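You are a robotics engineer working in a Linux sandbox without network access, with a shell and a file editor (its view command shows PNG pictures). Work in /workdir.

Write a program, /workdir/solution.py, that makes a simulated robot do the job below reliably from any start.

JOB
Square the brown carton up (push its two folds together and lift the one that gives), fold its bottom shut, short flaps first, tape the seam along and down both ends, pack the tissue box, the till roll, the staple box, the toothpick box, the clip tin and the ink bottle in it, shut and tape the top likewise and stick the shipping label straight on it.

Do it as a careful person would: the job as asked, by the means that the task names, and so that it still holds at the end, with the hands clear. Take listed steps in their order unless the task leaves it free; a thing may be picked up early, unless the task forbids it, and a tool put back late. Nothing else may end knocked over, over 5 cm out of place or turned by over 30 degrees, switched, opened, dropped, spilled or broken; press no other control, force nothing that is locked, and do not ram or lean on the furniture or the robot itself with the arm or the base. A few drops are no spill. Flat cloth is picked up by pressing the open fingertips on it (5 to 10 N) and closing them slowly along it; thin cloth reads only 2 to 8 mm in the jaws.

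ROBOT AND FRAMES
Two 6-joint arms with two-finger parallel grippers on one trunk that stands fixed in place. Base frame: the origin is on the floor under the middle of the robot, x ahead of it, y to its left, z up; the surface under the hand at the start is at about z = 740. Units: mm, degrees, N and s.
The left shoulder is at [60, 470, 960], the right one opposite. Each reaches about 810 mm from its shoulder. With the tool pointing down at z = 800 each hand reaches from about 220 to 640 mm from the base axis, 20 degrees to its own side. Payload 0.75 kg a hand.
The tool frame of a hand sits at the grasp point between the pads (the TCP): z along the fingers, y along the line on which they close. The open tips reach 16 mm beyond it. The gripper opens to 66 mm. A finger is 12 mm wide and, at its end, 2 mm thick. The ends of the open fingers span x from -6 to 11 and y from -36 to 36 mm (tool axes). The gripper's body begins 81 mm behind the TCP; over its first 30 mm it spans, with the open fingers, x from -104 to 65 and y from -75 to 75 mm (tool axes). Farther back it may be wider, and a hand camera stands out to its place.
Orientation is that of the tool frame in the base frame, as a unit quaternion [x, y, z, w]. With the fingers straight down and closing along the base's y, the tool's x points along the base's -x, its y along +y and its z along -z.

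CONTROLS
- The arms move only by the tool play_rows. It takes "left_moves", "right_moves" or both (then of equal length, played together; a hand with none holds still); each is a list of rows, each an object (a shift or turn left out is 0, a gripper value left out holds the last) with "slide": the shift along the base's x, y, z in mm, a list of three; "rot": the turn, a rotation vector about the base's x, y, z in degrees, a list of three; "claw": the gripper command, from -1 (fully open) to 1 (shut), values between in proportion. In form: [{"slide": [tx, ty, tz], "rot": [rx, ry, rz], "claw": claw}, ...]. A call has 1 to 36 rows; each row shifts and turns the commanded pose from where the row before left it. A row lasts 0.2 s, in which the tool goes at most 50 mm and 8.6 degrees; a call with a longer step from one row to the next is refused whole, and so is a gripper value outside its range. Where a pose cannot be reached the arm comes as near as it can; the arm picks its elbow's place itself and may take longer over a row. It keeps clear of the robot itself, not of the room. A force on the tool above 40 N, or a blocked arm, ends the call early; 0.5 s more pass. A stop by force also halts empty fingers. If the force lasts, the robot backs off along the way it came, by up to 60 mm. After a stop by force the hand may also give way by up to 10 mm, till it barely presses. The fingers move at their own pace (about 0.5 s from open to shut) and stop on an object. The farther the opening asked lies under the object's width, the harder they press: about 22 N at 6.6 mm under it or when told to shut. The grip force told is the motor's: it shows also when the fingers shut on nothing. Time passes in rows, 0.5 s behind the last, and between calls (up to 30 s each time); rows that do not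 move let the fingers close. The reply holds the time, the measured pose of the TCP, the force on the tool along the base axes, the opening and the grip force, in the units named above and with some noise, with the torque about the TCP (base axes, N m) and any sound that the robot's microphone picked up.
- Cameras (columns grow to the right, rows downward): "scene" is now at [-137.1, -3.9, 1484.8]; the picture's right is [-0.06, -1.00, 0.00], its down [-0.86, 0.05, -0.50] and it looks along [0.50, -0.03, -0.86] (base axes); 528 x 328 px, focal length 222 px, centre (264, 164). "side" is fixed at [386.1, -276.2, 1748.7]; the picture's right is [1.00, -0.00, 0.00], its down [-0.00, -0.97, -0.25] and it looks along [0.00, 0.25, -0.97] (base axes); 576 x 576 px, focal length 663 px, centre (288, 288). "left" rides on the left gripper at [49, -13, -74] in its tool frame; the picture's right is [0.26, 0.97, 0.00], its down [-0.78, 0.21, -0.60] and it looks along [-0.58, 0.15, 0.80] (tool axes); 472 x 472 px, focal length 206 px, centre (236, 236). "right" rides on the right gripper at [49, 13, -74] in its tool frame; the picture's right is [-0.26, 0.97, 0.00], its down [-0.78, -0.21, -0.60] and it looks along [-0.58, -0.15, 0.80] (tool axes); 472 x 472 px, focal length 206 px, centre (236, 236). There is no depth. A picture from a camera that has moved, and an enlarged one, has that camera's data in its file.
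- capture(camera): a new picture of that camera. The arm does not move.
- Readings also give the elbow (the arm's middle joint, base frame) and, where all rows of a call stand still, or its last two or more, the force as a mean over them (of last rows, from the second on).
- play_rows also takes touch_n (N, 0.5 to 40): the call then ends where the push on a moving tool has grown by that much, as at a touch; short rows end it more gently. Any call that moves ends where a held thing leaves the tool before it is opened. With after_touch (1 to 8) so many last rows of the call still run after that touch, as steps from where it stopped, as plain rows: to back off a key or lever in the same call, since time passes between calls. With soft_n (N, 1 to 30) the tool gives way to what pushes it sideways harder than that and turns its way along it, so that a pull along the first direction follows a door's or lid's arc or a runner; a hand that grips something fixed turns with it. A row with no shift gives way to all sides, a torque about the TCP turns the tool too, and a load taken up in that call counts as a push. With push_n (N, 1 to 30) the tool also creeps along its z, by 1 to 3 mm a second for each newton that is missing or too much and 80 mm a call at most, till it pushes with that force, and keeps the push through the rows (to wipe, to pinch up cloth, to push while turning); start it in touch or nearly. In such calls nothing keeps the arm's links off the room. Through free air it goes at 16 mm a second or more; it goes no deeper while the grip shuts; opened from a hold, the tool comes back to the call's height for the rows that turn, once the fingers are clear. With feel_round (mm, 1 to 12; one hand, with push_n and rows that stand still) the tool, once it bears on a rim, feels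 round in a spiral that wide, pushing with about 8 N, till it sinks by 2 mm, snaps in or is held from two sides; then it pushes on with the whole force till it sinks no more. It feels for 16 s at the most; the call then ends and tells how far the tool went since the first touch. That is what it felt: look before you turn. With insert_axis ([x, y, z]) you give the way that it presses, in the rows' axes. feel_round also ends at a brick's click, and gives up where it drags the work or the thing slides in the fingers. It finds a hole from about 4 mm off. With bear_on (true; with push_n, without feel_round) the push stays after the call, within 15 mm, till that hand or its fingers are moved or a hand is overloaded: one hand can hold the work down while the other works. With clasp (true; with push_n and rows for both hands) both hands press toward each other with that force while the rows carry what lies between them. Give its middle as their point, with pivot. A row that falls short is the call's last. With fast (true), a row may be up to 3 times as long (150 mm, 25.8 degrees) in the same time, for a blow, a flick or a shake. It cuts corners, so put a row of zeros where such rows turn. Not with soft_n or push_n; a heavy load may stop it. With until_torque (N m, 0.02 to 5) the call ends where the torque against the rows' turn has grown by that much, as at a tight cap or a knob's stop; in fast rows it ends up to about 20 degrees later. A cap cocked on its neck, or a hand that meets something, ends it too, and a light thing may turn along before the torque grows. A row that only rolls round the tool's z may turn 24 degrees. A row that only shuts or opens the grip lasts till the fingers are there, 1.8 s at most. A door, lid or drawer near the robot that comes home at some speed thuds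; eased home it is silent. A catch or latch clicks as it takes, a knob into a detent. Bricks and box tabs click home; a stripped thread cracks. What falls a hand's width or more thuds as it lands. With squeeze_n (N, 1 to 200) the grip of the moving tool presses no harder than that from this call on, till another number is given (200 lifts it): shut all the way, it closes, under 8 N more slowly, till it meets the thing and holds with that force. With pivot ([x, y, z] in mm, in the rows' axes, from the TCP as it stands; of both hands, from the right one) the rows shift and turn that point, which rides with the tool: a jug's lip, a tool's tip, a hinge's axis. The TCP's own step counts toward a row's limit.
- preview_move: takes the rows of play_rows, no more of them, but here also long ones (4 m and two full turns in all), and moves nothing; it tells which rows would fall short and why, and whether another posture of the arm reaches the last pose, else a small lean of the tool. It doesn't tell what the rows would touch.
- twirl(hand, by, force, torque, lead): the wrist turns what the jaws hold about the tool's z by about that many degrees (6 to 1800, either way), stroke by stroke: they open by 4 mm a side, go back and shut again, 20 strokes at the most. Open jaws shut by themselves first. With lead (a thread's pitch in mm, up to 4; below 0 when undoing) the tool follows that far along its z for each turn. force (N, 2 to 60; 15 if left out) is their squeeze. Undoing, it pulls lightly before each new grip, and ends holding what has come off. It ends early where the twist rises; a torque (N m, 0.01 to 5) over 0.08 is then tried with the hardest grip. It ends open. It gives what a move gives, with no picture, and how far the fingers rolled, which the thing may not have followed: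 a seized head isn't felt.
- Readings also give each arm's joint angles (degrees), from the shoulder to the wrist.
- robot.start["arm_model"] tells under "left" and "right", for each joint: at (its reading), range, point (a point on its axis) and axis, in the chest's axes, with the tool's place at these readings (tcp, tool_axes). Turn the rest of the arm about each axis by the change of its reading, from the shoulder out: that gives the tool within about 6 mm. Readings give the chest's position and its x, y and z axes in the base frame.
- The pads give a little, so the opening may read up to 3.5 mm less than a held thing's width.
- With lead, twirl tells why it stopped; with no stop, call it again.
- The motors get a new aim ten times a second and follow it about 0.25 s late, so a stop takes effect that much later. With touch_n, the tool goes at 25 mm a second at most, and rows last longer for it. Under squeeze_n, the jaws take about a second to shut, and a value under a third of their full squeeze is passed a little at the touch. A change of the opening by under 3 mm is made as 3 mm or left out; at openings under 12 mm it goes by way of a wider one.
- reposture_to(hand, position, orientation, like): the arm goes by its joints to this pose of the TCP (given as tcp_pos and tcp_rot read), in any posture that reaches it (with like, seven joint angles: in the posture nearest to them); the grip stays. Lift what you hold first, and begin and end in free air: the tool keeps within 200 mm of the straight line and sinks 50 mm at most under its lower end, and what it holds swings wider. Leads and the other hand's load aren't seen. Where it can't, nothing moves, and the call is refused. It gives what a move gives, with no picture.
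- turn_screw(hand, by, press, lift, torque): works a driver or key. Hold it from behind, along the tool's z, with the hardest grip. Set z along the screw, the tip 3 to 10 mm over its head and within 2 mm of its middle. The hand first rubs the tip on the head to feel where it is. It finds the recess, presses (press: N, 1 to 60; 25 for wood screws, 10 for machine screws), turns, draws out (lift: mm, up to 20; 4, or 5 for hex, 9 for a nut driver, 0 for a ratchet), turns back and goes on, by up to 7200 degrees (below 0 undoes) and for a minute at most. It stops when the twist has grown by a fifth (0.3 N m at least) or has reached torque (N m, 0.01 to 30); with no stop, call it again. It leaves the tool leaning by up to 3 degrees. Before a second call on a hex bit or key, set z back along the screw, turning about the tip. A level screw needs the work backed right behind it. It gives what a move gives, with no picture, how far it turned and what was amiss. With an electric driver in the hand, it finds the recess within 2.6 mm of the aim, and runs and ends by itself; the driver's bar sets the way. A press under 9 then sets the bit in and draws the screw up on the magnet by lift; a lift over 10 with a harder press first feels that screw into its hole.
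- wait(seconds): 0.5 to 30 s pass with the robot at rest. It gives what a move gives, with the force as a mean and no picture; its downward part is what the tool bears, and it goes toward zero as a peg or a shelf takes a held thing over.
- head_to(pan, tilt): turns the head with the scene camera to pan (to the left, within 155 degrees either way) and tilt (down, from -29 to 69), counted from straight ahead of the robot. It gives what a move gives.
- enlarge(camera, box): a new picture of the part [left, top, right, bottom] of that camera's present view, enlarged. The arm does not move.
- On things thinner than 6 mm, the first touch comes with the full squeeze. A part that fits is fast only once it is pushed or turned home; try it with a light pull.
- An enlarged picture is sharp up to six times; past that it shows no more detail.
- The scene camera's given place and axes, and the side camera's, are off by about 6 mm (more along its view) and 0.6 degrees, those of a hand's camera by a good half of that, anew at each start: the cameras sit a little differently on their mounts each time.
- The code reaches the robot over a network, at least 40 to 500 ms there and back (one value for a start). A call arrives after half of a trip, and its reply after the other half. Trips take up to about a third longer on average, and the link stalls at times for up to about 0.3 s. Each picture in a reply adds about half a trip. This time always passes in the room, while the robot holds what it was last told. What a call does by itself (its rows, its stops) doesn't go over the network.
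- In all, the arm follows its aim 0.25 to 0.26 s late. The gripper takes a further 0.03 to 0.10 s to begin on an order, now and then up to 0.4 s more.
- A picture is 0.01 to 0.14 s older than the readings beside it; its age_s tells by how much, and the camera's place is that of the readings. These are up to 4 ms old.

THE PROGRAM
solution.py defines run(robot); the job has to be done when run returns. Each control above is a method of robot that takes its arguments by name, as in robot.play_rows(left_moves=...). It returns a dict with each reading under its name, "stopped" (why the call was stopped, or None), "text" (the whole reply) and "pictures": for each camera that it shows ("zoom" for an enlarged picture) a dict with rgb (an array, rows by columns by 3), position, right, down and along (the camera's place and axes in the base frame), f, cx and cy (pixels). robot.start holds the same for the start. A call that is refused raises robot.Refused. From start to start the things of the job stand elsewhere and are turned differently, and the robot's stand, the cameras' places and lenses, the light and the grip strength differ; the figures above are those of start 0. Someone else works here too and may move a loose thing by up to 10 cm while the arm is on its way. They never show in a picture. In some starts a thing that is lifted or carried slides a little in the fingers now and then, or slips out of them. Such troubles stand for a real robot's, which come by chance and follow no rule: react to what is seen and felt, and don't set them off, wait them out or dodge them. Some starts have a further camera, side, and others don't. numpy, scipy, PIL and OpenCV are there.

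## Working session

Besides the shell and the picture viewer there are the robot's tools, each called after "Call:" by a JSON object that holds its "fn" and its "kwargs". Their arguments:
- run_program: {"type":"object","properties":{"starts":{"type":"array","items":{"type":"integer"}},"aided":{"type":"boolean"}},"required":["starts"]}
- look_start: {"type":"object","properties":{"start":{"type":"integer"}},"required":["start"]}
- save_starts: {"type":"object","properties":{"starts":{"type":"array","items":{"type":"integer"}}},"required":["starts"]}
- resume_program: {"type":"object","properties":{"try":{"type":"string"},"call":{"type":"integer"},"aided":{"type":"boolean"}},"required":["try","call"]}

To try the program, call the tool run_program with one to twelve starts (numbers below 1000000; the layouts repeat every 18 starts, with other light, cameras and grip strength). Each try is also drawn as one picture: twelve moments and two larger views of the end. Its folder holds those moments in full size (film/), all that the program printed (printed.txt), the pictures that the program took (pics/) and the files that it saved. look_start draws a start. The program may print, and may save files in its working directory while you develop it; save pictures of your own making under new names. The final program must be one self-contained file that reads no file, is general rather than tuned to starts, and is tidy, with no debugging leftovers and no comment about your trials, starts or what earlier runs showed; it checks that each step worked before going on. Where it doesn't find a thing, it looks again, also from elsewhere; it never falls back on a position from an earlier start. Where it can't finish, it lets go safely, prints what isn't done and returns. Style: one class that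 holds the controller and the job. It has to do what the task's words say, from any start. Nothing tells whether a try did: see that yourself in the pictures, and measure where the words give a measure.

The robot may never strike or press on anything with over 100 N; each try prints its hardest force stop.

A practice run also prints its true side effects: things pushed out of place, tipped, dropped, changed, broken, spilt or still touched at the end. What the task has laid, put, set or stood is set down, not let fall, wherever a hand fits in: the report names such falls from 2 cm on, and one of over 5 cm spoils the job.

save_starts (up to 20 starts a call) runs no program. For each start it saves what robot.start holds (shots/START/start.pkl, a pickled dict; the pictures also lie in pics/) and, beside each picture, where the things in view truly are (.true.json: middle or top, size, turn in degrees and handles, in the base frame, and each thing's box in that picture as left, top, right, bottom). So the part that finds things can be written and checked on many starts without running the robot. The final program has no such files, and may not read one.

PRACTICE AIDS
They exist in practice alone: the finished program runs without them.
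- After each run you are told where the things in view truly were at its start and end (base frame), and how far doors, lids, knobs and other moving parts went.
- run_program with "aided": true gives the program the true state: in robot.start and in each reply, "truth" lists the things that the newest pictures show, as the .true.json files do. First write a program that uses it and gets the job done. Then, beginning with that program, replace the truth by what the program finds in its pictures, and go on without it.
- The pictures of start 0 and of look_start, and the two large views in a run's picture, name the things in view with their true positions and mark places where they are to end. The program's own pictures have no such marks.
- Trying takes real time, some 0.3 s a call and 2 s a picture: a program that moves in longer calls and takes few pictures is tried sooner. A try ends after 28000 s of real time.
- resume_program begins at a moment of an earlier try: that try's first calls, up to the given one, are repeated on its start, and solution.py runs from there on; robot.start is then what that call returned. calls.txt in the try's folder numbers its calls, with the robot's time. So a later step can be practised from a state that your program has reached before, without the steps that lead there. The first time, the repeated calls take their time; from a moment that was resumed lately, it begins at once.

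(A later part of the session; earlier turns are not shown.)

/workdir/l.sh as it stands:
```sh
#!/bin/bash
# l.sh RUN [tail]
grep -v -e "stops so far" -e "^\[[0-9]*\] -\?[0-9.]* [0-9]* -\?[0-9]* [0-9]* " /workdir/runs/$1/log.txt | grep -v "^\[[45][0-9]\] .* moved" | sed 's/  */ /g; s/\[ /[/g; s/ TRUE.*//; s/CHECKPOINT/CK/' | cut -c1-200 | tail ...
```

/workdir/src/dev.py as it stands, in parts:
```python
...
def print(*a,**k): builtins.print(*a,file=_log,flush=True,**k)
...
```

```bash
cd /workdir && cat full.py && cat src/dev.py | head -220; ./l.sh 148_start307 30
```

```text
def run(robot):
    b=Dev(robot,STATE)
    S=['get_bearings','square_up','shut','tape','turn_over','pack','shut','tape','label_box']
    for k in range(b.__dict__.get('stage',0),len(S)):
        b.stage=k
        if k: b.save(S[k])
        getattr(b,S[k])()
    b.peek('scene',b.on_top(0,0),130); print('ALL DONE')


import builtins, pickle, base64, json, traceback, zlib
np.set_printoptions(precision=1,suppress=True,linewidth=200)
_log=open('log.txt','w')
def print(*a,**k): builtins.print(*a,file=_log,flush=True,**k)
A=vec
def upright(x, y, yaw, corner=90.0): return Box(vec(x, y, TABLE + HINGE[FRONT] + FLAP), Rz(yaw), corner)
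def on_level(view, pixels, z):
    d = rays(view, pixels)
    return view.p + d * (z - view.p[2]) / d[..., 2:]
I=lambda v:np.round(v).astype(int)
def pack_view(v): return (np.clip(v.rgb+.5,0,255).astype(np.uint8),)+tuple(v[1:])
EDGE=[230,260,230,245,320,240,255,290,260,245,240,270,280,260,235,245,300,240]
LAY=[(420,-77),(485,-79),(441,-155),(462,-31),(518,-66),(490,-182),(452,-121),(503,-135),(492,-126),(449,-75),(480,-128),(516,-139),(506,-128),(510,-205),(451,-81),(455,-93),(538,-184),(493,-114)]
SIDES=('front','right','back','left')
def true_box(truth,near):
    T={t['name'][13:]:t for t in truth if t['name'].startswith('brown carton')}
    now=lambda n,d=0:T.get(n,{}).get('now',d)
    cs=[now(n,None) for n in('left wall','right wall')]+[180-now('back wall') if 'back wall' in T else None]; cs=[c for c in cs if c is not None]
    corner=np.mean(cs) if cs else 90.
    fl=min(near.lower)>80; up,lo=(tuple(now(f'{k} {e} flap',d) for k in SIDES) for e,d in(('bottom',90*(fl or min(near.upper)>80)),('top',90*(fl and min(near.upper)>80))))
    names=[n for k in SIDES for n in((k+' wall' if k!='front' else ''),k+' bottom flap',k+' top flap')]
    def res(x,R0):
        R=turn(x[3:6])@R0; P=panels(Box(x[:3],R,x[6],up,lo)); o=[[(x[6]-corner)*(3 if cs else .01)]]
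        for i,n in enumerate(names):
            if n in T:
                o.append(P[i][1]-T[n]['centre'])
                if 'axis' in T[n]: o.append(60*np.cross(P[i][0][:,0 if i%3 else 2],T[n]['axis']))
        return np.concatenate(o)
    f,R0=min(((least_squares(res,np.r_[near.middle,0,0,0,corner],args=(near.R@M,)),near.R@M) for M in(np.eye(3),Rx(180),Ry(180),Rz(180))),key=lambda c:c[0].cost)
    x=f.x; R=turn(x[3:6])@R0; c=x[6]; sw=lambda a,o:tuple(a[i] for i in o)
    bs=[Box(x[:3],R,c,up,lo),Box(x[:3],R@Rz(180),c,sw(up,(2,3,0,1)),sw(lo,(2,3,0,1))),Box(x[:3],R@Rx(180),180-c,sw(lo,(2,1,0,3)),sw(up,(2,1,0,3))),Box(x[:3],R@Ry(180),180-c,sw(lo,(0,3,2,1)),sw(up,(0,3,2,1)))]
    return min(bs,key=lambda b:norm(turn_of(b.R@near.R.T)))
class Dev(Packer):
    n=0
    def __init__(s,robot,state=None):
        s.reply=robot.start; s.known={}
        if state:
            s.robot=robot; s.__dict__.update(pickle.loads(zlib.decompress(base64.b64decode(state))))
            s.things.pop('red tape gun',0); s.__dict__.setdefault('gun_home',s.gun); s.__dict__.setdefault('goods',{}); s.__dict__.setdefault('packed',[]); s.__dict__.setdefault('doubt',dict.fromkeys(GOODS,0)); s.forms={k:Good(*v) for k,v in s.__dict__.get('forms',GOODS).items()}
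            s.__dict__.setdefault('gains',{'scene':A(1.04,.96,1),'left':A(.99,.97,1.04),'right':A(1,.96,1.05)})
            for a,b in(('gun','tape gun'),('tape gun board','gun board'),('label feeder','label')):
                if a in s.things: s.things[b]=s.things.pop(a)
            s.things.pop('shipping label',0); s.__dict__.setdefault('label',A(577,174,0))
            if len(s.__dict__.get('grasp',''))==3: s.grasp=holding_gun(np.zeros(3),np.eye(3),*s.grasp)
            if 'box' in s.__dict__: s.box=Box(*s.box)
            if 'wide' in s.__dict__: s.wide=View(*s.wide)
            if 'left_tcp_pos' in robot.start: s.last=robot.start
        else: super().__init__(robot)
        for t in robot.start.get('truth',[]): s.known[t['name']]=t
    def call(s,name,**k):
        r=super().call(name,**k); s.n+=1; s.reply=r
        if r.get('stopped'): print(f'   [{s.n}] STOP',r['stopped'][:110])
        if r.get('heard') and not s.rolling: print(f'   [{s.n}] HEARD',r['heard'])
        for l in r.get('text','').split('\n'):
            if name=='play_rows' and not l.startswith(('clock','left_','right_','chest','head','left joints','right joints','stopped','heard','truth','stops so far')) and l: print(f'   [{s.n}] TEXT',l[:170])
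        for t in r.get('truth',[]): s.known[t['name']]=t
        return r
    def save(s,tag=''):
        open(f'ck_{s.n}.pkl','wb').write(s.state()); print('CHECKPOINT',s.n,tag,'t=%.0f'%s.last['clock'])
    def dump(s,tag,**d):
        d={k:pack_view(v) if isinstance(v,View) else v for k,v in d.items()}
        pickle.dump(d|{'truth':s.reply.get('truth'),'known':s.known,'q':{h:s.joints(h) for h in HANDS},'open':{h:s.opening(h) for h in HANDS}},open(f'd_{s.n:04d}_{tag}.pkl','wb'))
    def need(s,name):
        for c in('scene','left','right','side'):
            if any(t['name']==name for t in s.reply.get('truth',[])): return True
            try: s.call('capture',camera=c)
            except Exception: pass
    def resync(s,h):
        if s.n>60: print(f'[{s.n}] RESYNC',h,s.trim[h]+s.posture[h]-s.joints(h))
        super().resync(h)
    def thing(s,name): return s.known.get(name)
    def cs(s):
        T={t['name']:t for t in s.reply.get('truth',[])}; o=''
        for n in('brown carton','brown carton inside'):
            if n in T: t=T[n]; o+=f"{n[13:15]}{I(t.get('centre',t.get('top')))} yaw={t['yaw']:.0f} tilt={t.get('tilt')} "; break
        for n,t in sorted(T.items()):
            if 'now' in t and abs(t['now']-90)>2.5 and abs(t['now'])>2.5: o+=''.join(w[0].upper() if i==0 else w[0] for i,w in enumerate(n.split()[2:4]))+f"={t['now']:.0f} "
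        print('      ',o)
    def ts(s,name):
        t=[t for t in s.reply.get('truth',[]) if t['name']==name]; print('      ',t and {k:v for k,v in t[0].items() if k not in('box','size')})
    def true_grip(s):
        t=[t for t in s.reply.get('truth',[]) if t['name']=='red tape gun']
        if not t: return None
        p,R=s.pose('right'); c,h=(A(*t[0]['centre'])-p)@R,(A(*t[0]['handles'][0])-p)@R; d=c-h
        a=np.degrees(np.arctan2(-d[0],d[2])); w=np.degrees(np.arcsin(d[1]/norm(d)))-10
        return a,w,h+3.6*unit(d*(1,0,1)),t[0]
    def fresh(s,name): return next((t for t in s.reply.get('truth',[]) if t['name']==name),None)
    def locate(s,name,view,*a,**k):
        r=super().locate(name,view,*a,**k); s.q=s.qq=max(r[0],s.q if s.tries else 0); s.tries+=1; Dev.view=view; Dev.fitted=r; return r
    tries=0; q=0; frame=None
    def qs(s): o=f'q={s.q:.2f}'+(f'x{s.tries}' if s.tries>1 else ''); s.tries=0; return o
    def state(s):
        d={k:v for k,v in s.__dict__.items() if k not in('robot','reply')}|{'last':{k:v for k,v in s.last.items() if k not in('pictures','truth','text')}}
        if 'box' in d: d['box']=tuple(s.box)
        d['forms']={k:tuple(v) for k,v in s.forms.items()}
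        if 'wide' in d: d['wide']=(None,)+tuple(s.wide[1:])
        return zlib.compress(pickle.dumps(d))
    def keep(s,tag,st,*a): pickle.dump({'view':pack_view(Dev.view),'state':st,'args':a,'truth':s.reply.get('truth')},open(f'v_{s.n:04d}_{tag}.pkl','wb'))
    def seek(s,name,near,*a):
        st=s.state()
        try: p=super().seek(name,near,*a)
        finally: s.keep('seek',st,name)
        t=s.fresh({'label':'shipping label','tape gun':'red tape gun'}.get(name,name)); d=norm(p[:2]-near[:2]); q=s.qs()
        if (d>7 and s.n>70) or p[3] or s.q<.37: print(f'[{s.n}]',name,I(p),q,'moved %.0f'%d,t and f"err {I(wrap(p[:3]-A(*t['centre'][:2],t['yaw']),180))} z {t['foot_top_z'][0]:.0f} tilt {t['tilt']}" or '')
        return p
    def find_box(s,*a,**k):
        st,was=s.state(),s.box
        try: super().find_box(*a,**k)
        finally: s.keep('box',st,*map(tuple,a))
        b=s.box; e=''
        if s.fresh('brown carton') or s.fresh('brown carton back wall'):
            t=true_box(s.reply['truth'],b); s.frame=(t.middle,t.R); e=f'err {I(measures(b)-measures(t))} dz {b.middle[2]-t.middle[2]:.0f}'
        d=I(measures(b)-measures(was))[:4]; q=s.qs()
        if abs(d).max()>3 or s.qq<.5 or k: print(f'[{s.n}] box','L' if lies(b) else 'U',I(measures(b)),q,'off',d,e)
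    def look_closer(s,h,name,p):
        st=s.state()
        try: d=super().look_closer(h,name,p); q=s.qs(); (norm(d)>7 or s.qq<.4 or len(s.held[h])) and print(f'[{s.n}]','held' if len(s.held[h]) else 'closer',h[0],name[:4],I(d),q); return d
        except Moved: print(f'[{s.n}] closer',h,name,'MOVED',s.qs()); raise
        finally: s.keep('closer',st,h,name,p)
    def tape_seam(s):
        try: super().tape_seam()
        except Exception as e: print(f'[{s.n}] ABORT',repr(e)); raise
    def make_sure(s,name,f):
        try: super().make_sure(name,f)
        except Moved: print(f'[{s.n}] MOVED',name); raise
    def rel(s):
        G=s.pose('right')[1]@s.grasp[1].T; pin=s.grasp[0]+3*s.grasp[1][:,2]-GRIP; a=-heading(s.grasp[1][::2,2]); o=f"at {I((s.tip('right')-s.on_top(0,0))@s.box.R)} lean {np.degrees(np.arcsin(G[2,1])):.0f} a={a:.0f} pin {I(pin)} wag {I(turn_of(s.grasp[1]@holding_gun(0*Z,np.eye(3),a)[1].T)[::2])} {s.qs()}"
        t=s.fresh('red tape gun')
        if t and s.frame: o+=f" TRUE {I((A(*t['centre'])+G@ROLLER-s.frame[0])@s.frame[1]-54*Z)}"
        return o
    rolling=False
    def find_grasp(s):
        st=s.state()
        try: super().find_grasp()
        finally: s.keep('held',st)
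        if not s.rolling: print(f'[{s.n}] grasp',s.rel())
    def roll(s,*a):
        s.rolling=True; o=super().roll(*a); s.rolling=False; print(f'[{s.n}]',*(f'{x:g}' for x in (*a,0,0)[:6]),s.rel(),'st',I(s.steer),o if o!='None' else ''); return o
    def peek(s,c,P,mm):
        if c=='scene': return s.zoom(A(*P),mm)
        cam=s.mounted(c,View(None,0,0,205.5,A(235.5,235.5))) if c in HANDS else view_of(s.call('capture',camera=c)['pictures'][c])
        size=2*cam.centre+1; half=size*min(.5,cam.f*mm/max(1,(P-cam.p)@cam.R[:,2])/size[1]); at=np.clip(project(cam,A(*P)),half,size-half)
        s.call('enlarge',camera=c,box=[int(b) for b in(*(at-half),*(at+half))])
    def feltf(s,h):
        q=s.joints(h); cmd=inverse(h,*s.aim[h],q-s.zero[h])
        d=cmd+s.zero[h]+sag(h,q)-q-wind_up(h,q,*s.load[h])
        J=np.column_stack([wind_up(h,q,e,s.point[h]) for e in np.eye(3)])
        return np.linalg.lstsq(J/JOINT_FRICTION[:,None],d/JOINT_FRICTION,rcond=None)[0]
    def show(s,tag='',hs=HANDS,C=np.eye(3)):
        o=f'[{s.n}] {tag}'
        for h in hs:
            p,R=s.pose(h); gp,gR=s.goal[h]
            try: f=I(s.feltf(h)@C)
            except Exception: f=None
            o+=f' | {h[0]} e={I((p+R@s.point[h]-gp-gR@s.point[h])@C)} r={norm(turn_of(R@gR.T)):.0f} f={f} op={s.opening(h):.0f}'
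        print(o)
    def adjust(s,place,sightings):
        0 and s.dump('cal',place=place,mount=dict(s.mount),sightings=[(c,q,pack_view(v),(r[0][1:],r[1])) for c,q,v,r in sightings])
        super().adjust(place,sightings); print('views',len(sightings),'flat',s.flat)
    def squeeze(s,place,*a):
        super().squeeze(place,*a)
        if a[0] in(135,): s.show(f'th={a[0]} span={s.span():.0f}',C=Rz(place[2]))
    def prise_open(s,k):
        r=super().prise_open(k); print('prise',k,r,'ground %.1f dent %.0f'%(s.ground,s.__dict__.get('dent',99))); return r
    verbose=False
    def grip(s,h,o,*k):
        if o==12 and s.opening(h)>1: s.show('release',[h])
        r=super().grip(h,o,*k)
        if k==(200,): print(f'[{s.n}] grip',h,r,s.last[h+'_gripper_force'])
        return r
    def follow(s,paths,*a,**k):
        r=super().follow(paths,*a,**k)
        if s.verbose: s.show(hs=list(paths),C=s.box.R); s.cs()
        return r
def checkpointed(*names):
    for nm in names:
        def f(s,*a,_f=getattr(Dev,nm),_n=nm,**k): s.save(_n); return _f(s,*a,**k)
        setattr(Dev,nm,f)
def verbose(*names):
    for nm in names:
        def f(s,*a,_f=getattr(Dev,nm),**k):
            Dev.verbose=True
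            try: return _f(s,*a,**k)
            finally: Dev.verbose=False
        setattr(Dev,nm,f)
def after(name,f):
    g=getattr(Dev,name)
    def w(s,*a,**k): r=g(s,*a,**k); f(s); return r
    setattr(Dev,name,w)
def stepwise(look=None):
    f=Dev.follow
    def g(s,paths,*a,**k):
        for i in range(len(next(iter(paths.values())))):
            r=f(s,{h:p[i:i+1] for h,p in paths.items()},*a,**k)
            if look: look(s)
            if r: return r
    Dev.follow=g

def tape_contrast(s,view,marks):
    c=Packer.tape_contrast(s,view,marks); top=len(marks)>50
    s.digits=('tape' if top else s.digits)+' '+''.join(str(min(9,int(20*x))) for x in c[::5 if top else 2]); s.dump('tape',view=view,marks=marks)
    if s.digits.count(' ')==3: print(f'[{s.n}]',s.digits)
    return c
Dev.tape_contrast=tape_contrast
def check_label(s,place):
    try: Packer.check_label(s,place)
    finally:
        q,x,_=Dev.fitted; print('label q=%.2f'%q,'at',I((A(*x[:2],0)-s.box.middle)@s.box.R)[:2],'yaw %.1f'%wrap(x[2]-heading(s.box.R[:,1]),180))
Dev.check_label=check_label
def creep(s,h,pose):
    play,errs=s.play,[]
    def p(*a,**k): r=play(*a,**k); errs.append(int(round((s.pose(h)[0]-s.goal[h][0])[2]))); return r
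    s.play=p
    try: Packer.creep(s,h,pose)
    finally: del s.play; print('label creep dz',errs)
Dev.creep=creep
views 21 flat [480.4 -76.2 -111.6]
[72] till roll [418 104 0 0] q=0.61x6 moved 82 err [-3 2 88] z 748 tilt 0
[73] ink bottle [416 182 0 0] q=0.53 moved 27 err [-2 2 88] z 748 tilt 0
CK 73 square_up t=96
[85] RESYNC left [-0.2 0.7 -0.7 1.6 -0.3 -2.8]
[110] box L [368 -174 -100 40 0 0 0 0] q=0.66x2 off [10 25 0 38] err [-3 2 0 1 0 0 0 0] dz -2
prise 0.5 True ground 1.1 dent 8
[120] th=135 span=148 | l e=[-2 -2 -14] r=2 f=[4 0 2] op=24 | r e=[0 3 7] r=1 f=[-5 0 -4] op=24
[131] box L [399 -190 -100 77 0 0 0 0] q=0.68x4 off [2 7 0 -1] err [-5 3 0 0 0 0 0 0] dz -0
 [136] STOP stopped in row 2 (right hand): the held thing left the tool; the commanded pose is now the measured one
[136] RESYNC left [0.2 0.5 0.8 0.2 -0.5 0.5]
[136] RESYNC right [-0.1 -0.4 -0.5 0.5 0.1 -1. ]
[138] release | r e=[4 -5 6] r=1 f=[-3 -1 -1] op=2
[143] box U [388 -191 -76 68 1 0 0 0] q=0.62x2 off [8 9 -1 -9] err [-4 2 0 0 1 0 -1 0] dz -1
CK 143 shut t=225
[151] release | r e=[0 -3 -2] r=0 f=[0 0 0] op=3
[156] box U [393 -203 -68 83 -1 1 0 21] q=0.56 off [13 -3 7 -7] err [-4 2 0 0 0 1 0 0] dz -1
[163] release | r e=[1 -1 -2] r=0 f=[0 -1 -4] op=3
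[168] box U [376 -197 -72 86 -2 24 0 21] q=0.58 off [-4 3 3 -4] err [-2 2 0 0 0 1 0 0] dz -1
[171] box U [376 -197 -72 86 -2 24 1 21] q=0.57 off [0 0 0 -4] err [-2 2 0 0 0 1 1 0] dz -1
[175] box U [372 -187 -71 88 -2 109 -2 103] q=0.56 off [-3 10 1 2] err [-4 3 0 0 0 1 0 12] dz -1
[189] box U [369 -192 -76 88 57 85 13 85] q=0.53x6 off [-5 -5 -5 0] err [-4 3 1 -1 -4 -2 -1 -4] dz -5
[191] box U [356 -196 -82 90 59 86 32 83] q=0.56x6 off [-12 -4 -7 2] err [-4 3 0 0 -2 -2 0 -5] dz -1
[193] box U [342 -201 -84 88 58 87 34 82] q=0.54x6 off [-14 -5 -2 -1] err [-5 4 0 0 -4 0 0 -6] dz -1
[195] box U [330 -205 -86 88 58 86 35 82] q=0.52x12 off [-12 -4 -2 0] err [-7 4 1 -1 -3 -1 0 -7] dz 1
[199] box U [324 -207 -87 88 58 79 38 82] q=0.43x36 off [-6 -2 -1 0] err [-7 5 1 0 -4 -9 1 -7] dz 0
CRASH RuntimeError('the carton is not to be seen') [('shut', 1642), ('fold_far_flap', 1613), ('find_box', 2377), ('find_box', 1254)]
```

```bash
cd /workdir && python3 - <<'E'
import re,glob
rows=[]
for d in sorted(glob.glob('runs/1[2-5]*_start*/log.txt')):
    L=open(d).read().split('\n'); seq=[]
    for l in L:
        m=re.match(r'\[(\d+)\] box U \[([^\]]*)\] (\S+) off \[([^\]]*)\]',l)
        if m:
            v=list(map(int,m[2].split())); o=list(map(int,m[4].split()))
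            if 45<v[4]<75 and v[5]>70 and 'x6' in m[3] or 'x12' in m[3] and 45<v[4]<75 and v[5]>70:
                seq.append(f"{v[6]}({o[0]},{o[2]})"); continue
        if seq and not l.startswith('['+'x'):
            if m or 'CHECK' in l: print(d[5:-8],' '.join(seq)); seq=[]
E
```

```text
125_start55 14(-6,-5) 35(-10,-6) 64(-2,-1)
125_start55 17(-2,-4) 36(-12,-5) 65(-1,0)
125_start56 18(-2,-4) 39(-7,-4) 66(-1,0)
125_start56 18(1,-5) 39(-9,-4) 65(0,0)
125_start57 14(-6,-6) 35(-11,-6) 63(-2,-1)
125_start58 18(-3,-6) 40(-9,-4) 62(-1,0)
125_start58 20(1,-4) 36(-10,-5) 63(0,0)
125_start61 19(-4,-7) 38(-13,-6) 66(-2,0)
125_start61 20(-6,-4) 39(-10,-6) 67(0,0)
125_start62 18(-2,-5) 35(-13,-7) 64(-3,-1)
125_start62 18(-5,-4) 36(-10,-6) 62(0,0)
125_start66 16(-3,-5) 35(-9,-7) 62(-3,-1)
125_start69 17(-3,-5) 37(-12,-6) 65(-2,-1)
125_start69 20(-2,-4) 37(-9,-5) 62(-2,-1)
125_start83 20(-2,-5) 42(-8,-3) 64(-2,-1)
125_start83 20(-6,-5) 42(-8,-4) 66(0,0)
125_start85 18(-2,-6) 41(-6,-4) 65(-5,0)
125_start85 20(-2,-4) 37(-10,-5) 66(0,0)
132_start73 15(-3,-6) 32(-12,-6) 61(-3,-1)
132_start73 14(-6,-4) 34(-11,-6) 64(0,0)
132_start74 20(0,-7) 36(-13,-4) 62(-2,-1)
132_start74 14(-7,-4) 35(-11,-6) 62(-1,-1)
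132_start76 21(-1,-6) 40(-10,-5) 64(-3,0)
132_start76 22(-2,-4) 39(-13,-6) 67(0,0)
132_start77 18(-3,-6) 38(-11,-5) 66(-1,-1)
132_start77 17(-2,-4) 39(-9,-5) 64(1,0)
132_start78 17(-4,-5) 37(-11,-7) 64(-1,-1)
132_start78 18(-3,-4) 38(-11,-6) 64(0,0)
132_start79 18(-1,-5) 35(-13,-5) 63(-4,-2)
132_start79 17(-4,-4) 40(-10,-5) 64(0,0)
132_start80 14(-9,-5) 35(-14,-10) 63(-4,-1)
132_start80 22(-2,-5) 37(-10,-6) 62(0,0)
132_start81 19(-1,-6) 36(-11,-6) 63(-1,-1)
132_start81 17(-3,-5) 39(-7,-4) 62(0,0)
132_start82 17(-5,-6) 38(-11,-6) 65(-1,0)
132_start82 24(-3,-5) 44(-3,-1) 65(0,0)
135_start101 13(-7,-6) 38(-11,-5) 64(0,0)
135_start101 14(-9,-5) 35(-13,-7) 65(0,0)
135_start103 18(-2,-6) 36(-12,-3) 62(-3,-1)
135_start103 22(1,-3) 38(-9,-5) 64(0,0)
135_start75 15(-5,-6) 44(-11,-6) 63(-1,0)
135_start75 16(-10,-6) 39(-9,-5) 63(0,0)
135_start84 17(-2,-7) 39(-10,-5) 64(-1,0)
135_start84 17(-1,-5) 39(-9,-4) 62(0,0)
135_start86 18(-1,-5) 34(-14,-7) 64(-2,-1)
135_start86 17(-5,-4) 37(-13,-7) 65(0,0)
135_start87 17(1,-5) 33(-13,-5) 63(-2,0)
135_start87 22(1,-5) 39(-8,-4) 64(0,0)
135_start88 17(0,-5) 36(-10,-5) 63(-1,0)
135_start88 20(1,-3) 37(-11,-5) 66(0,0)
135_start89 18(1,-7) 33(-13,-5) 64(-1,0)
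135_start89 20(-3,-4) 41(-6,-4) 65(0,0)
135_start90 14(-6,-5) 36(-11,-8) 59(-1,0)
135_start90 18(-4,-4) 39(-8,-5) 64(0,0)
135_start93 18(1,-7) 33(-15,-6) 64(-2,-1)
135_start93 18(-5,-6) 37(-10,-5) 63(0,0)
141_start216 17(-3,-6) 35(-12,-6) 64(-2,0)
141_start216 15(-6,-5) 38(-11,-6) 65(0,0)
148_start301 16(-3,-6) 37(-11,-5) 64(-2,0)
148_start301 16(-2,-4) 36(-11,-5) 66(0,0)
148_start304 16(-2,-6) 35(-13,-3) 61(-2,0)
148_start304 21(0,-4) 37(-11,-6) 65(0,0)
148_start306 15(0,-6) 31(-14,-6) 49(-11,-1) 64(0,0)
148_start306 16(-1,-4) 36(-10,-5) 64(0,0)
148_start307 13(-5,-5) 32(-12,-7) 34(-14,-2) 35(-12,-2)
148_start308 16(-2,-6) 36(-11,-4) 65(0,-1)
148_start308 14(-7,-4) 37(-10,-5) 63(0,0)
148_start309 18(-1,-8) 37(-10,-5) 66(0,0)
148_start310 21(-2,-4) 40(-8,-5) 64(-1,-1)
148_start310 20(-5,-4) 39(-10,-6) 65(0,0)
148_start311 17(-2,-6) 40(-7,-4) 61(-6,-1)
148_start311 14(-8,-4) 36(-11,-5) 63(0,0)
148_start312 18(-2,-7) 39(-8,-4) 63(-4,-1)
148_start312 16(-3,-5) 36(-10,-5) 64(0,0)
148_start313 16(-3,-6) 35(-12,-6) 61(-3,-1)
148_start313 20(-4,-4) 38(-8,-5) 65(0,0)
```

```bash
cd /workdir && cat src/2_shapes.py; cat tools/L.py tools/ed.py
```

```text
# Shapes. A block is (axes, middle, half sizes); balls are rows of x, y, z, radius.

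LONG, SHORT, FLAP, BOARD = 105.0, 80.0, 80.0, 3.5
HINGE = (50.5, 47.0, 50.5, 47.0)
FRONT, RIGHT, BACK, LEFT = range(4)
# Where the hands work best on the standing carton: x, y and yaw, and the room that it needs there.
FOLDING_PLACE, TAPING_PLACE, PACKING_PLACE = (380, -200, -75, 20), (370, -205, -84, 18), (420, -400, -95, 35)


Box = namedtuple("Box", "middle R corner upper lower", defaults=(90.0, (0, 0, 0, 0), (0, 0, 0, 0)))


def panels(box):
    """The carton's blocks: wall, upper flap and lower flap of each side. Flaps count inward."""
    a, b = X * LONG, Rz(box.corner)[:, 0] * SHORT
    blocks = []
    for k, (at, along) in enumerate(((-b, a), (a, b), (b, -a), (-a, -b))):
        S, half = box.R @ Rz(heading(along)), norm(along)
        at = box.middle + box.R @ at - S[:, 1] * BOARD / 2
        blocks.append((S, at, vec(half, BOARD / 2, HINGE[k])))
        for end, fold in ((1, box.upper[k]), (-1, box.lower[k])):
            F = S @ Rx(-end * fold)
            blocks.append((F, at + end * (S[:, 2] * HINGE[k] + F[:, 2] * FLAP / 2), vec(half - 3, BOARD / 2, FLAP / 2)))
    return blocks


def lying(x, y, yaw, corner=2.0):
    """The carton lying on its front wall, whose middle is at x, y."""
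    R = Rz(yaw) @ Rx(90)
    return Box(vec(x, y, TABLE + BOARD) + R @ Rz(corner)[:, 0] * SHORT, R, corner)


def measures(box):
    return vec(*box.middle[:2], heading(box.R[:, 0]), box.corner, *box.upper)


def remeasured(box, x, y, yaw, corner, *upper):
    """The carton in the same attitude with other measures."""
    z = TABLE + BOARD + SHORT * sin(corner) if lies(box) else box.middle[2]
    return Box(vec(x, y, z), Rz(yaw - heading(box.R[:, 0])) @ box.R, corner, upper, box.lower)


def folded(box, k, fold):
    return box._replace(upper=(*box.upper[:k], fold, *box.upper[k + 1:]))


def lies(box):
    return box.R[2, 2] < 0.7


def flat_carton(*place):
    return panels(lying(*place))


def on_flap(box, k, along, out, fold=None):
    """A point in an upper flap at some fold, and the flap's axes: along the hinge, inward, outward."""
    F, middle, _ = panels(box if fold is None else folded(box, k, fold))[3 * k + 1]
    return middle + F @ (along, 0, out - FLAP / 2), F


def pinching(box, k, along, out, slant, flip, fold=None):
    """The tool pose that has an upper flap between the fingertips; the tool slants along the hinge."""
    p, F = on_flap(box, k, along, out, fold)
    return tip_at(p, F @ leaning(X, slant, flip * Y))


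def standing(x, y, yaw, size, foot=TABLE):
    return Rz(yaw), vec(x, y, foot + size[2] / 2), vec(*size) / 2


def round_thing(x, y, radius, height, foot):
    return [standing(x, y, yaw, (1.92 * radius, 0.8 * radius, height), foot) for yaw in (0, 45, 90, 135)]


# Goods in the order of packing: colour, size, width and depth of the grip, berth in the carton, what is under it there,
# and the turn by which it has tumbled.
Good = namedtuple("Good", "colour size width depth berth on tumble", defaults=(None, (0, 0, 0)))
GOODS = {"staple box": Good("yellow", (64, 38, 26), 38, 14, (-51, -28, 223)),
         "toothpick box": Good("blue", (60, 34, 30), 34, 15, (-51, -28, 223), "staple box"),
         "tissue box": Good("green", (70, 46, 40), 46, 16, (54, 28, 47)),
         "clip tin": Good("red", (48, 48, 28), 48, 15, (54, 28, 47), "tissue box"),
         "till roll": Good("white", (45, 45, 57), 45, 16, (-61, 39, 133)),
         "ink bottle": Good("ink", (32, 32, 63), 18, 11, (5, -49, 257))}
STOWING_TILT = 28


def is_round(good):
    return good.size[0] == good.size[1]


def tumbled(good):
    """The ways in which one of the goods may lie after a fall: pitched over, or on its side."""
    a, b, c = good.size
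    ways = [good._replace(size=(c, b, a), width=b, depth=min(27, a / 2 + 4), tumble=(0, 90, 0))]
    return ways if is_round(good) else ways + [good._replace(size=(a, c, b), width=c, tumble=(90, 0, 0))]


def good_blocks(good, x, y, yaw, foot):
    size = good.size
    return round_thing(x, y, size[0] / 2, size[2], foot) if is_round(good) else [standing(x, y, yaw, size, foot)]


def good_balls(good, x, y, yaw, foot):
    (a, b, _), r = good.size, min(good.size) / 2
    return carried(np.array([(i * (a / 2 - r), j * (b / 2 - r), r, r + 2) for i in (-1, 1) for j in (-1, 1)]),
                   vec(x, y, foot), Rz(yaw))


def taking(good, x, y, yaw, foot, tilt):
    """The tool pose that has one of the goods between the fingertips."""
    return tip_at(vec(x, y, foot + good.size[2] - good.depth), Rz(yaw) @ leaning(X, tilt, Y))


def rights(good, tilt):
    """Whether a thing has pitched over and a hand that takes it at this tilt can stand it up."""
    return good.tumble[1] > 0 and tilt < -30


def putting(good, x, y, yaw, foot, tilt):
    """The tool pose that sets down what was taken at a tilt."""
    if rights(good, tilt):
        return tip_at(vec(x, y, foot + good.size[0] / 2), Rz(yaw) @ leaning(X, tilt + 90, Y))
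    return taking(good, x, y, yaw, foot, tilt)


# The tape gun's axes: x toward its nose, y against the way it tapes, z away from the side on which it lies.
GRIP, ROLLER, REEL, NOSE = vec(-90, -17, 0), vec(141.5, -50, 0), vec(38, 8.8, 0), vec(153.5, -50, -29)
GUN_MIDDLE, GUN_WEIGHT = vec(20, -8, 0), 4.0
GUN_BALLS = np.array([(*(REEL + Rz(a)[:, 0] * 30), 29) for a in range(0, 360, 45)]
                     + [(x, -17, 0, 14) for x in (-140, -40)]
                     + [(x, y, z, 12) for x, y in (ROLLER[:2], (118, -28), (105, -45)) for z in (-17, 0, 17)])
PLATE = ((-38, -33), (151, -52), (70, 21.3), (-38, 23.7))
GUN_SOLE = np.array([(*p, -29) for k in range(4) for p in np.linspace(PLATE[k - 1], PLATE[k], 12)]
                    + [(-150, -17, -14.5)] + [REEL + Rz(a) @ (54, 0, -24) for a in range(0, 360, 30)])
SLOPES = np.array(list(product(range(-12, 13), repeat=2))) / 100

# The gun's way: the roller's place along, across and over the carton's top, the gun's lean, its push ahead and down.
PASSING = ((140, 15, 80, 20), (0, 15, 80, 22), (-140, 10, 76, 29), (-142, 0, -10, 14), (-138, 0, -43, 8))
TO_THE_END = ((-128, 0, -41, 6),)
UP_THE_END = tuple((-120.5, *step, 3, 0) for step in ((0, -41, 6), (3, -30, 6), (3, -18, 7), (3, -7, 8)))
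OVER_THE_EDGE = ((-126, 0, -5, 10), (-128, 8, 68, 26), (-90, 8, 68, 18), (-90, 4, 40, 12), (-90, 0, 17, 8))
ALONG_THE_SEAM = tuple((along, 0, 12, 8, 0, 7) for along in (-90, -80, *range(-56, 95, 25)))
ROUND_THE_EDGE = ((94, 0, 16, 8), (106, 0, 26, 25), (122, 0, 22, 55), (134, 0, 6, 74), (132, 0, -12, 80))
DOWN_THE_END = tuple((120.5, 0, up, 80, -4.5, 0) for up in (-12, -22, -32, -41))
TAPING = ((TO_THE_END, UP_THE_END), (OVER_THE_EDGE, ALONG_THE_SEAM), (ROUND_THE_EDGE, DOWN_THE_END))
CUTTING = tuple((120.5, 0, -41, lean, -3, 0) for lean in (65, 52, 45, 38, 31, 25))


def gun_blocks(p, R):
    parts = [standing(-87, -17, 0, (130, 22, 32), -16), *round_thing(*REEL[:2], 55, 54, -29),
             *round_thing(*ROLLER[:2], 12, 54, -29), standing(112, -32, 0, (36, 30, 54), -29)]
    return [(R @ S, p + R @ middle, half) for S, middle, half in parts]


def holding_gun(p, R, angle, back=0.0, high=0.0):
    """The tool pose that holds the gun at p, R by its handle, with the fingers at an angle to it."""
    return tip_at(p + R @ (GRIP + (-back, 0, 7 + high)), R @ axes(vec(cos(angle), 0, -sin(angle)), Y), (0, 0, 3))


# The label: how deep it is pinched, the fingertips' way off the feeder, and their way along and over the carton's top.
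PINCH = 16
PEELING = ((0, 0, 35), (0, -20, 60), (0, -35, 100))
LAYING = ((-29, 80), (-29, 56), (-35, 40), (-39, 25), (-40, 14))
LABEL_BALLS = np.array([(x, y, -0.7 * y, 16) for x in (-25, 25) for y in (25, 50, 75)])


def border(a, b):
    """Points along the border of a rectangle with these half sides."""
    return np.array([(x, y) for x in np.linspace(-a, a, 2 + int(a / 8)) for y in np.linspace(-b, b, 2 + int(b / 8))
                     if abs(x) == a or abs(y) == b])


def carried(balls, p, R):
    return np.column_stack([p + balls[:, :3] @ R.T, balls[:, 3]])


# Squaring up: the corner's angle, how far the front wall is lifted, the hands' tilts, and their push.
PRISING = ((2, 0, 26, 33, 15), (7, 0, 26, 33, 15), (16, 0, 26, 32, 13), (28, 0, 26, 30, 7), (42, 0, 26, 28, 4))
SQUARING = ((55, 0, 26, 26, 3), (60, 5, 27, 25, 2), (70, 12, 30, 25, 2), (80, 20, 35, 25, 2), (90, 26, 42, 25, 2),
            (100, 30, 48, 25, 2), (110, 34, 52, 26, 2), (120, 42, 54, 30, 2), (130, 53, 56, 40, 2),
            (135, 57, 58, 45, 2))
EASING = ((130, 53, 56, 40, 1), (120, 42, 54, 30, 1), (110, 32, 52, 25, 0.7), (100, 20, 48, 25, 0.7),
          (92, 8, 44, 25, 0.5), (85, 3, 42, 25, 0))
# Standing it up: how far it is rolled, and the part of its way that it has gone.
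STANDING = ((0, 0), (15, 0.1), (30, 0.25), (45, 0.45), (60, 0.7), (75, 0.9), (90, 1))


def at_folds(place, corner, lift, left_tilt, right_tilt, off=0.0):
    """The tool poses that have the fingertips at the two folds of the lying carton."""
    u, v, _ = Rz(place[2]).T
    foot = vec(*place[:2], TABLE + BOARD) + u * LONG - v * 20
    left = foot - u * (2 * LONG * cos(lift) + off) + Z * 2 * LONG * sin(lift)
    right = foot + u * (2 * SHORT * cos(corner - lift) + off) + Z * 2 * SHORT * sin(corner - lift)
    return {"left": tip_at(left, leaning(u, left_tilt, v), TOE),
            "right": tip_at(right, leaning(-u, right_tilt, -v), TOE)}


def gaps(balls, blocks):
    """The distance from each ball to the nearest block."""
    R, middle, half = map(np.array, zip(*blocks))
    local = (balls[:, :3] @ np.concatenate(R, 1)).reshape(len(balls), -1, 3) - np.einsum("bi,bij->bj", middle, R)
    out = np.abs(local) - half
    return (np.linalg.norm(np.maximum(out, 0), axis=2) + np.minimum(out.max(2), 0)).min(1) - balls[:, 3]


def apart(a, b):
    return (cdist(a[:, :3], b[:, :3]) - a[:, 3:] - b[:, 3]).min()
import glob,pickle,json,sys,os,time
sys.path.insert(0,'/workdir/tools')
from mont import mont
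_src=''.join(open(f).read() for f in sorted(glob.glob('/workdir/src/[0-9]*.py')))
open('/workdir/out/lib.py','w').write(_src)
exec(compile(_src,'/workdir/out/lib.py','exec'))
np.set_printoptions(precision=1,suppress=True,linewidth=200)
A=vec
def bgr(v): return np.ascontiguousarray(np.clip(v.rgb if hasattr(v,'rgb') else v,0,255).astype(np.uint8)[:,:,::-1])
def dots(im,uv,col=(0,255,0),r=1):
    for q in np.reshape(uv,(-1,2)):
        if abs(q).max()<5000: cv2.circle(im,(int(round(q[0]*8)),int(round(q[1]*8))),int(r*8),col,-1,cv2.LINE_AA,3)
    return im
def V(t): return View(t[0].astype(np.float32),*t[1:])
def load(f): return pickle.load(open(f,'rb'))
def draw(im,view,solids,col=(0,255,0),clutter=((),()),step=5,k=1):
    m,n,o=seen_edges(view,solids,step,clutter); return dots(im,(project(view,placed(solids,m))+.5)*k-.5,col,.7)
def big(v,k): return cv2.resize(bgr(v),None,fx=k,fy=k,interpolation=cv2.INTER_CUBIC)
def tag(im,t): cv2.putText(im,str(t),(3,15),0,.5,(0,255,255)); return im
import zlib
class Off(Packer):
    def __init__(s,f):
        d=load(f); s.d=d; s.__dict__.update(pickle.loads(zlib.decompress(d['state']))); s.view=V(d['view']); s.args=d['args']
        if 'box' in s.__dict__: s.box=Box(*s.box)
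        s.fits=[]; s.forms={k:Good(*v) for k,v in s.__dict__.get('forms',GOODS).items()}
    def zoom(s,*a): return s.view
    def see(s,*a): return s.view
    def views(s,*a): yield s.view
    def locate(s,name,view,shape,*a,**k):
        r=super().locate(name,view,shape,*a,**k); s.fits.append((r[0],r[1],shape)); return r
    def pic(s,k=1):
        q,x,shape=max(s.fits,key=lambda f:f[0]); return tag(draw(big(s.view,k),s.view,shape(x),k=k),f'{q:.2f}')
def grid(ims,cols=3):
    h,w=max(i.shape[0] for i in ims),max(i.shape[1] for i in ims); o=np.zeros((h*-(-len(ims)//cols),w*cols,3),np.uint8)
    for k,i in enumerate(ims): o[k//cols*h:k//cols*h+i.shape[0],k%cols*w:k%cols*w+i.shape[1]]=i
    cv2.imwrite('/workdir/out/m.png',o)
def sub(f,a,b,n=1):
    f='/workdir/src/'+f+'.py'; s=open(f).read(); assert s.count(a)>=1,(f,a); open(f,'w').write(s.replace(a,b) if n==0 else s.replace(a,b,n))
def cut(f,a,b,new):
    f='/workdir/src/'+f+'.py'; s=open(f).read(); i=s.index(a); j=s.index(b,i+1) if b else len(s); open(f,'w').write(s[:i]+new+s[j:])
```

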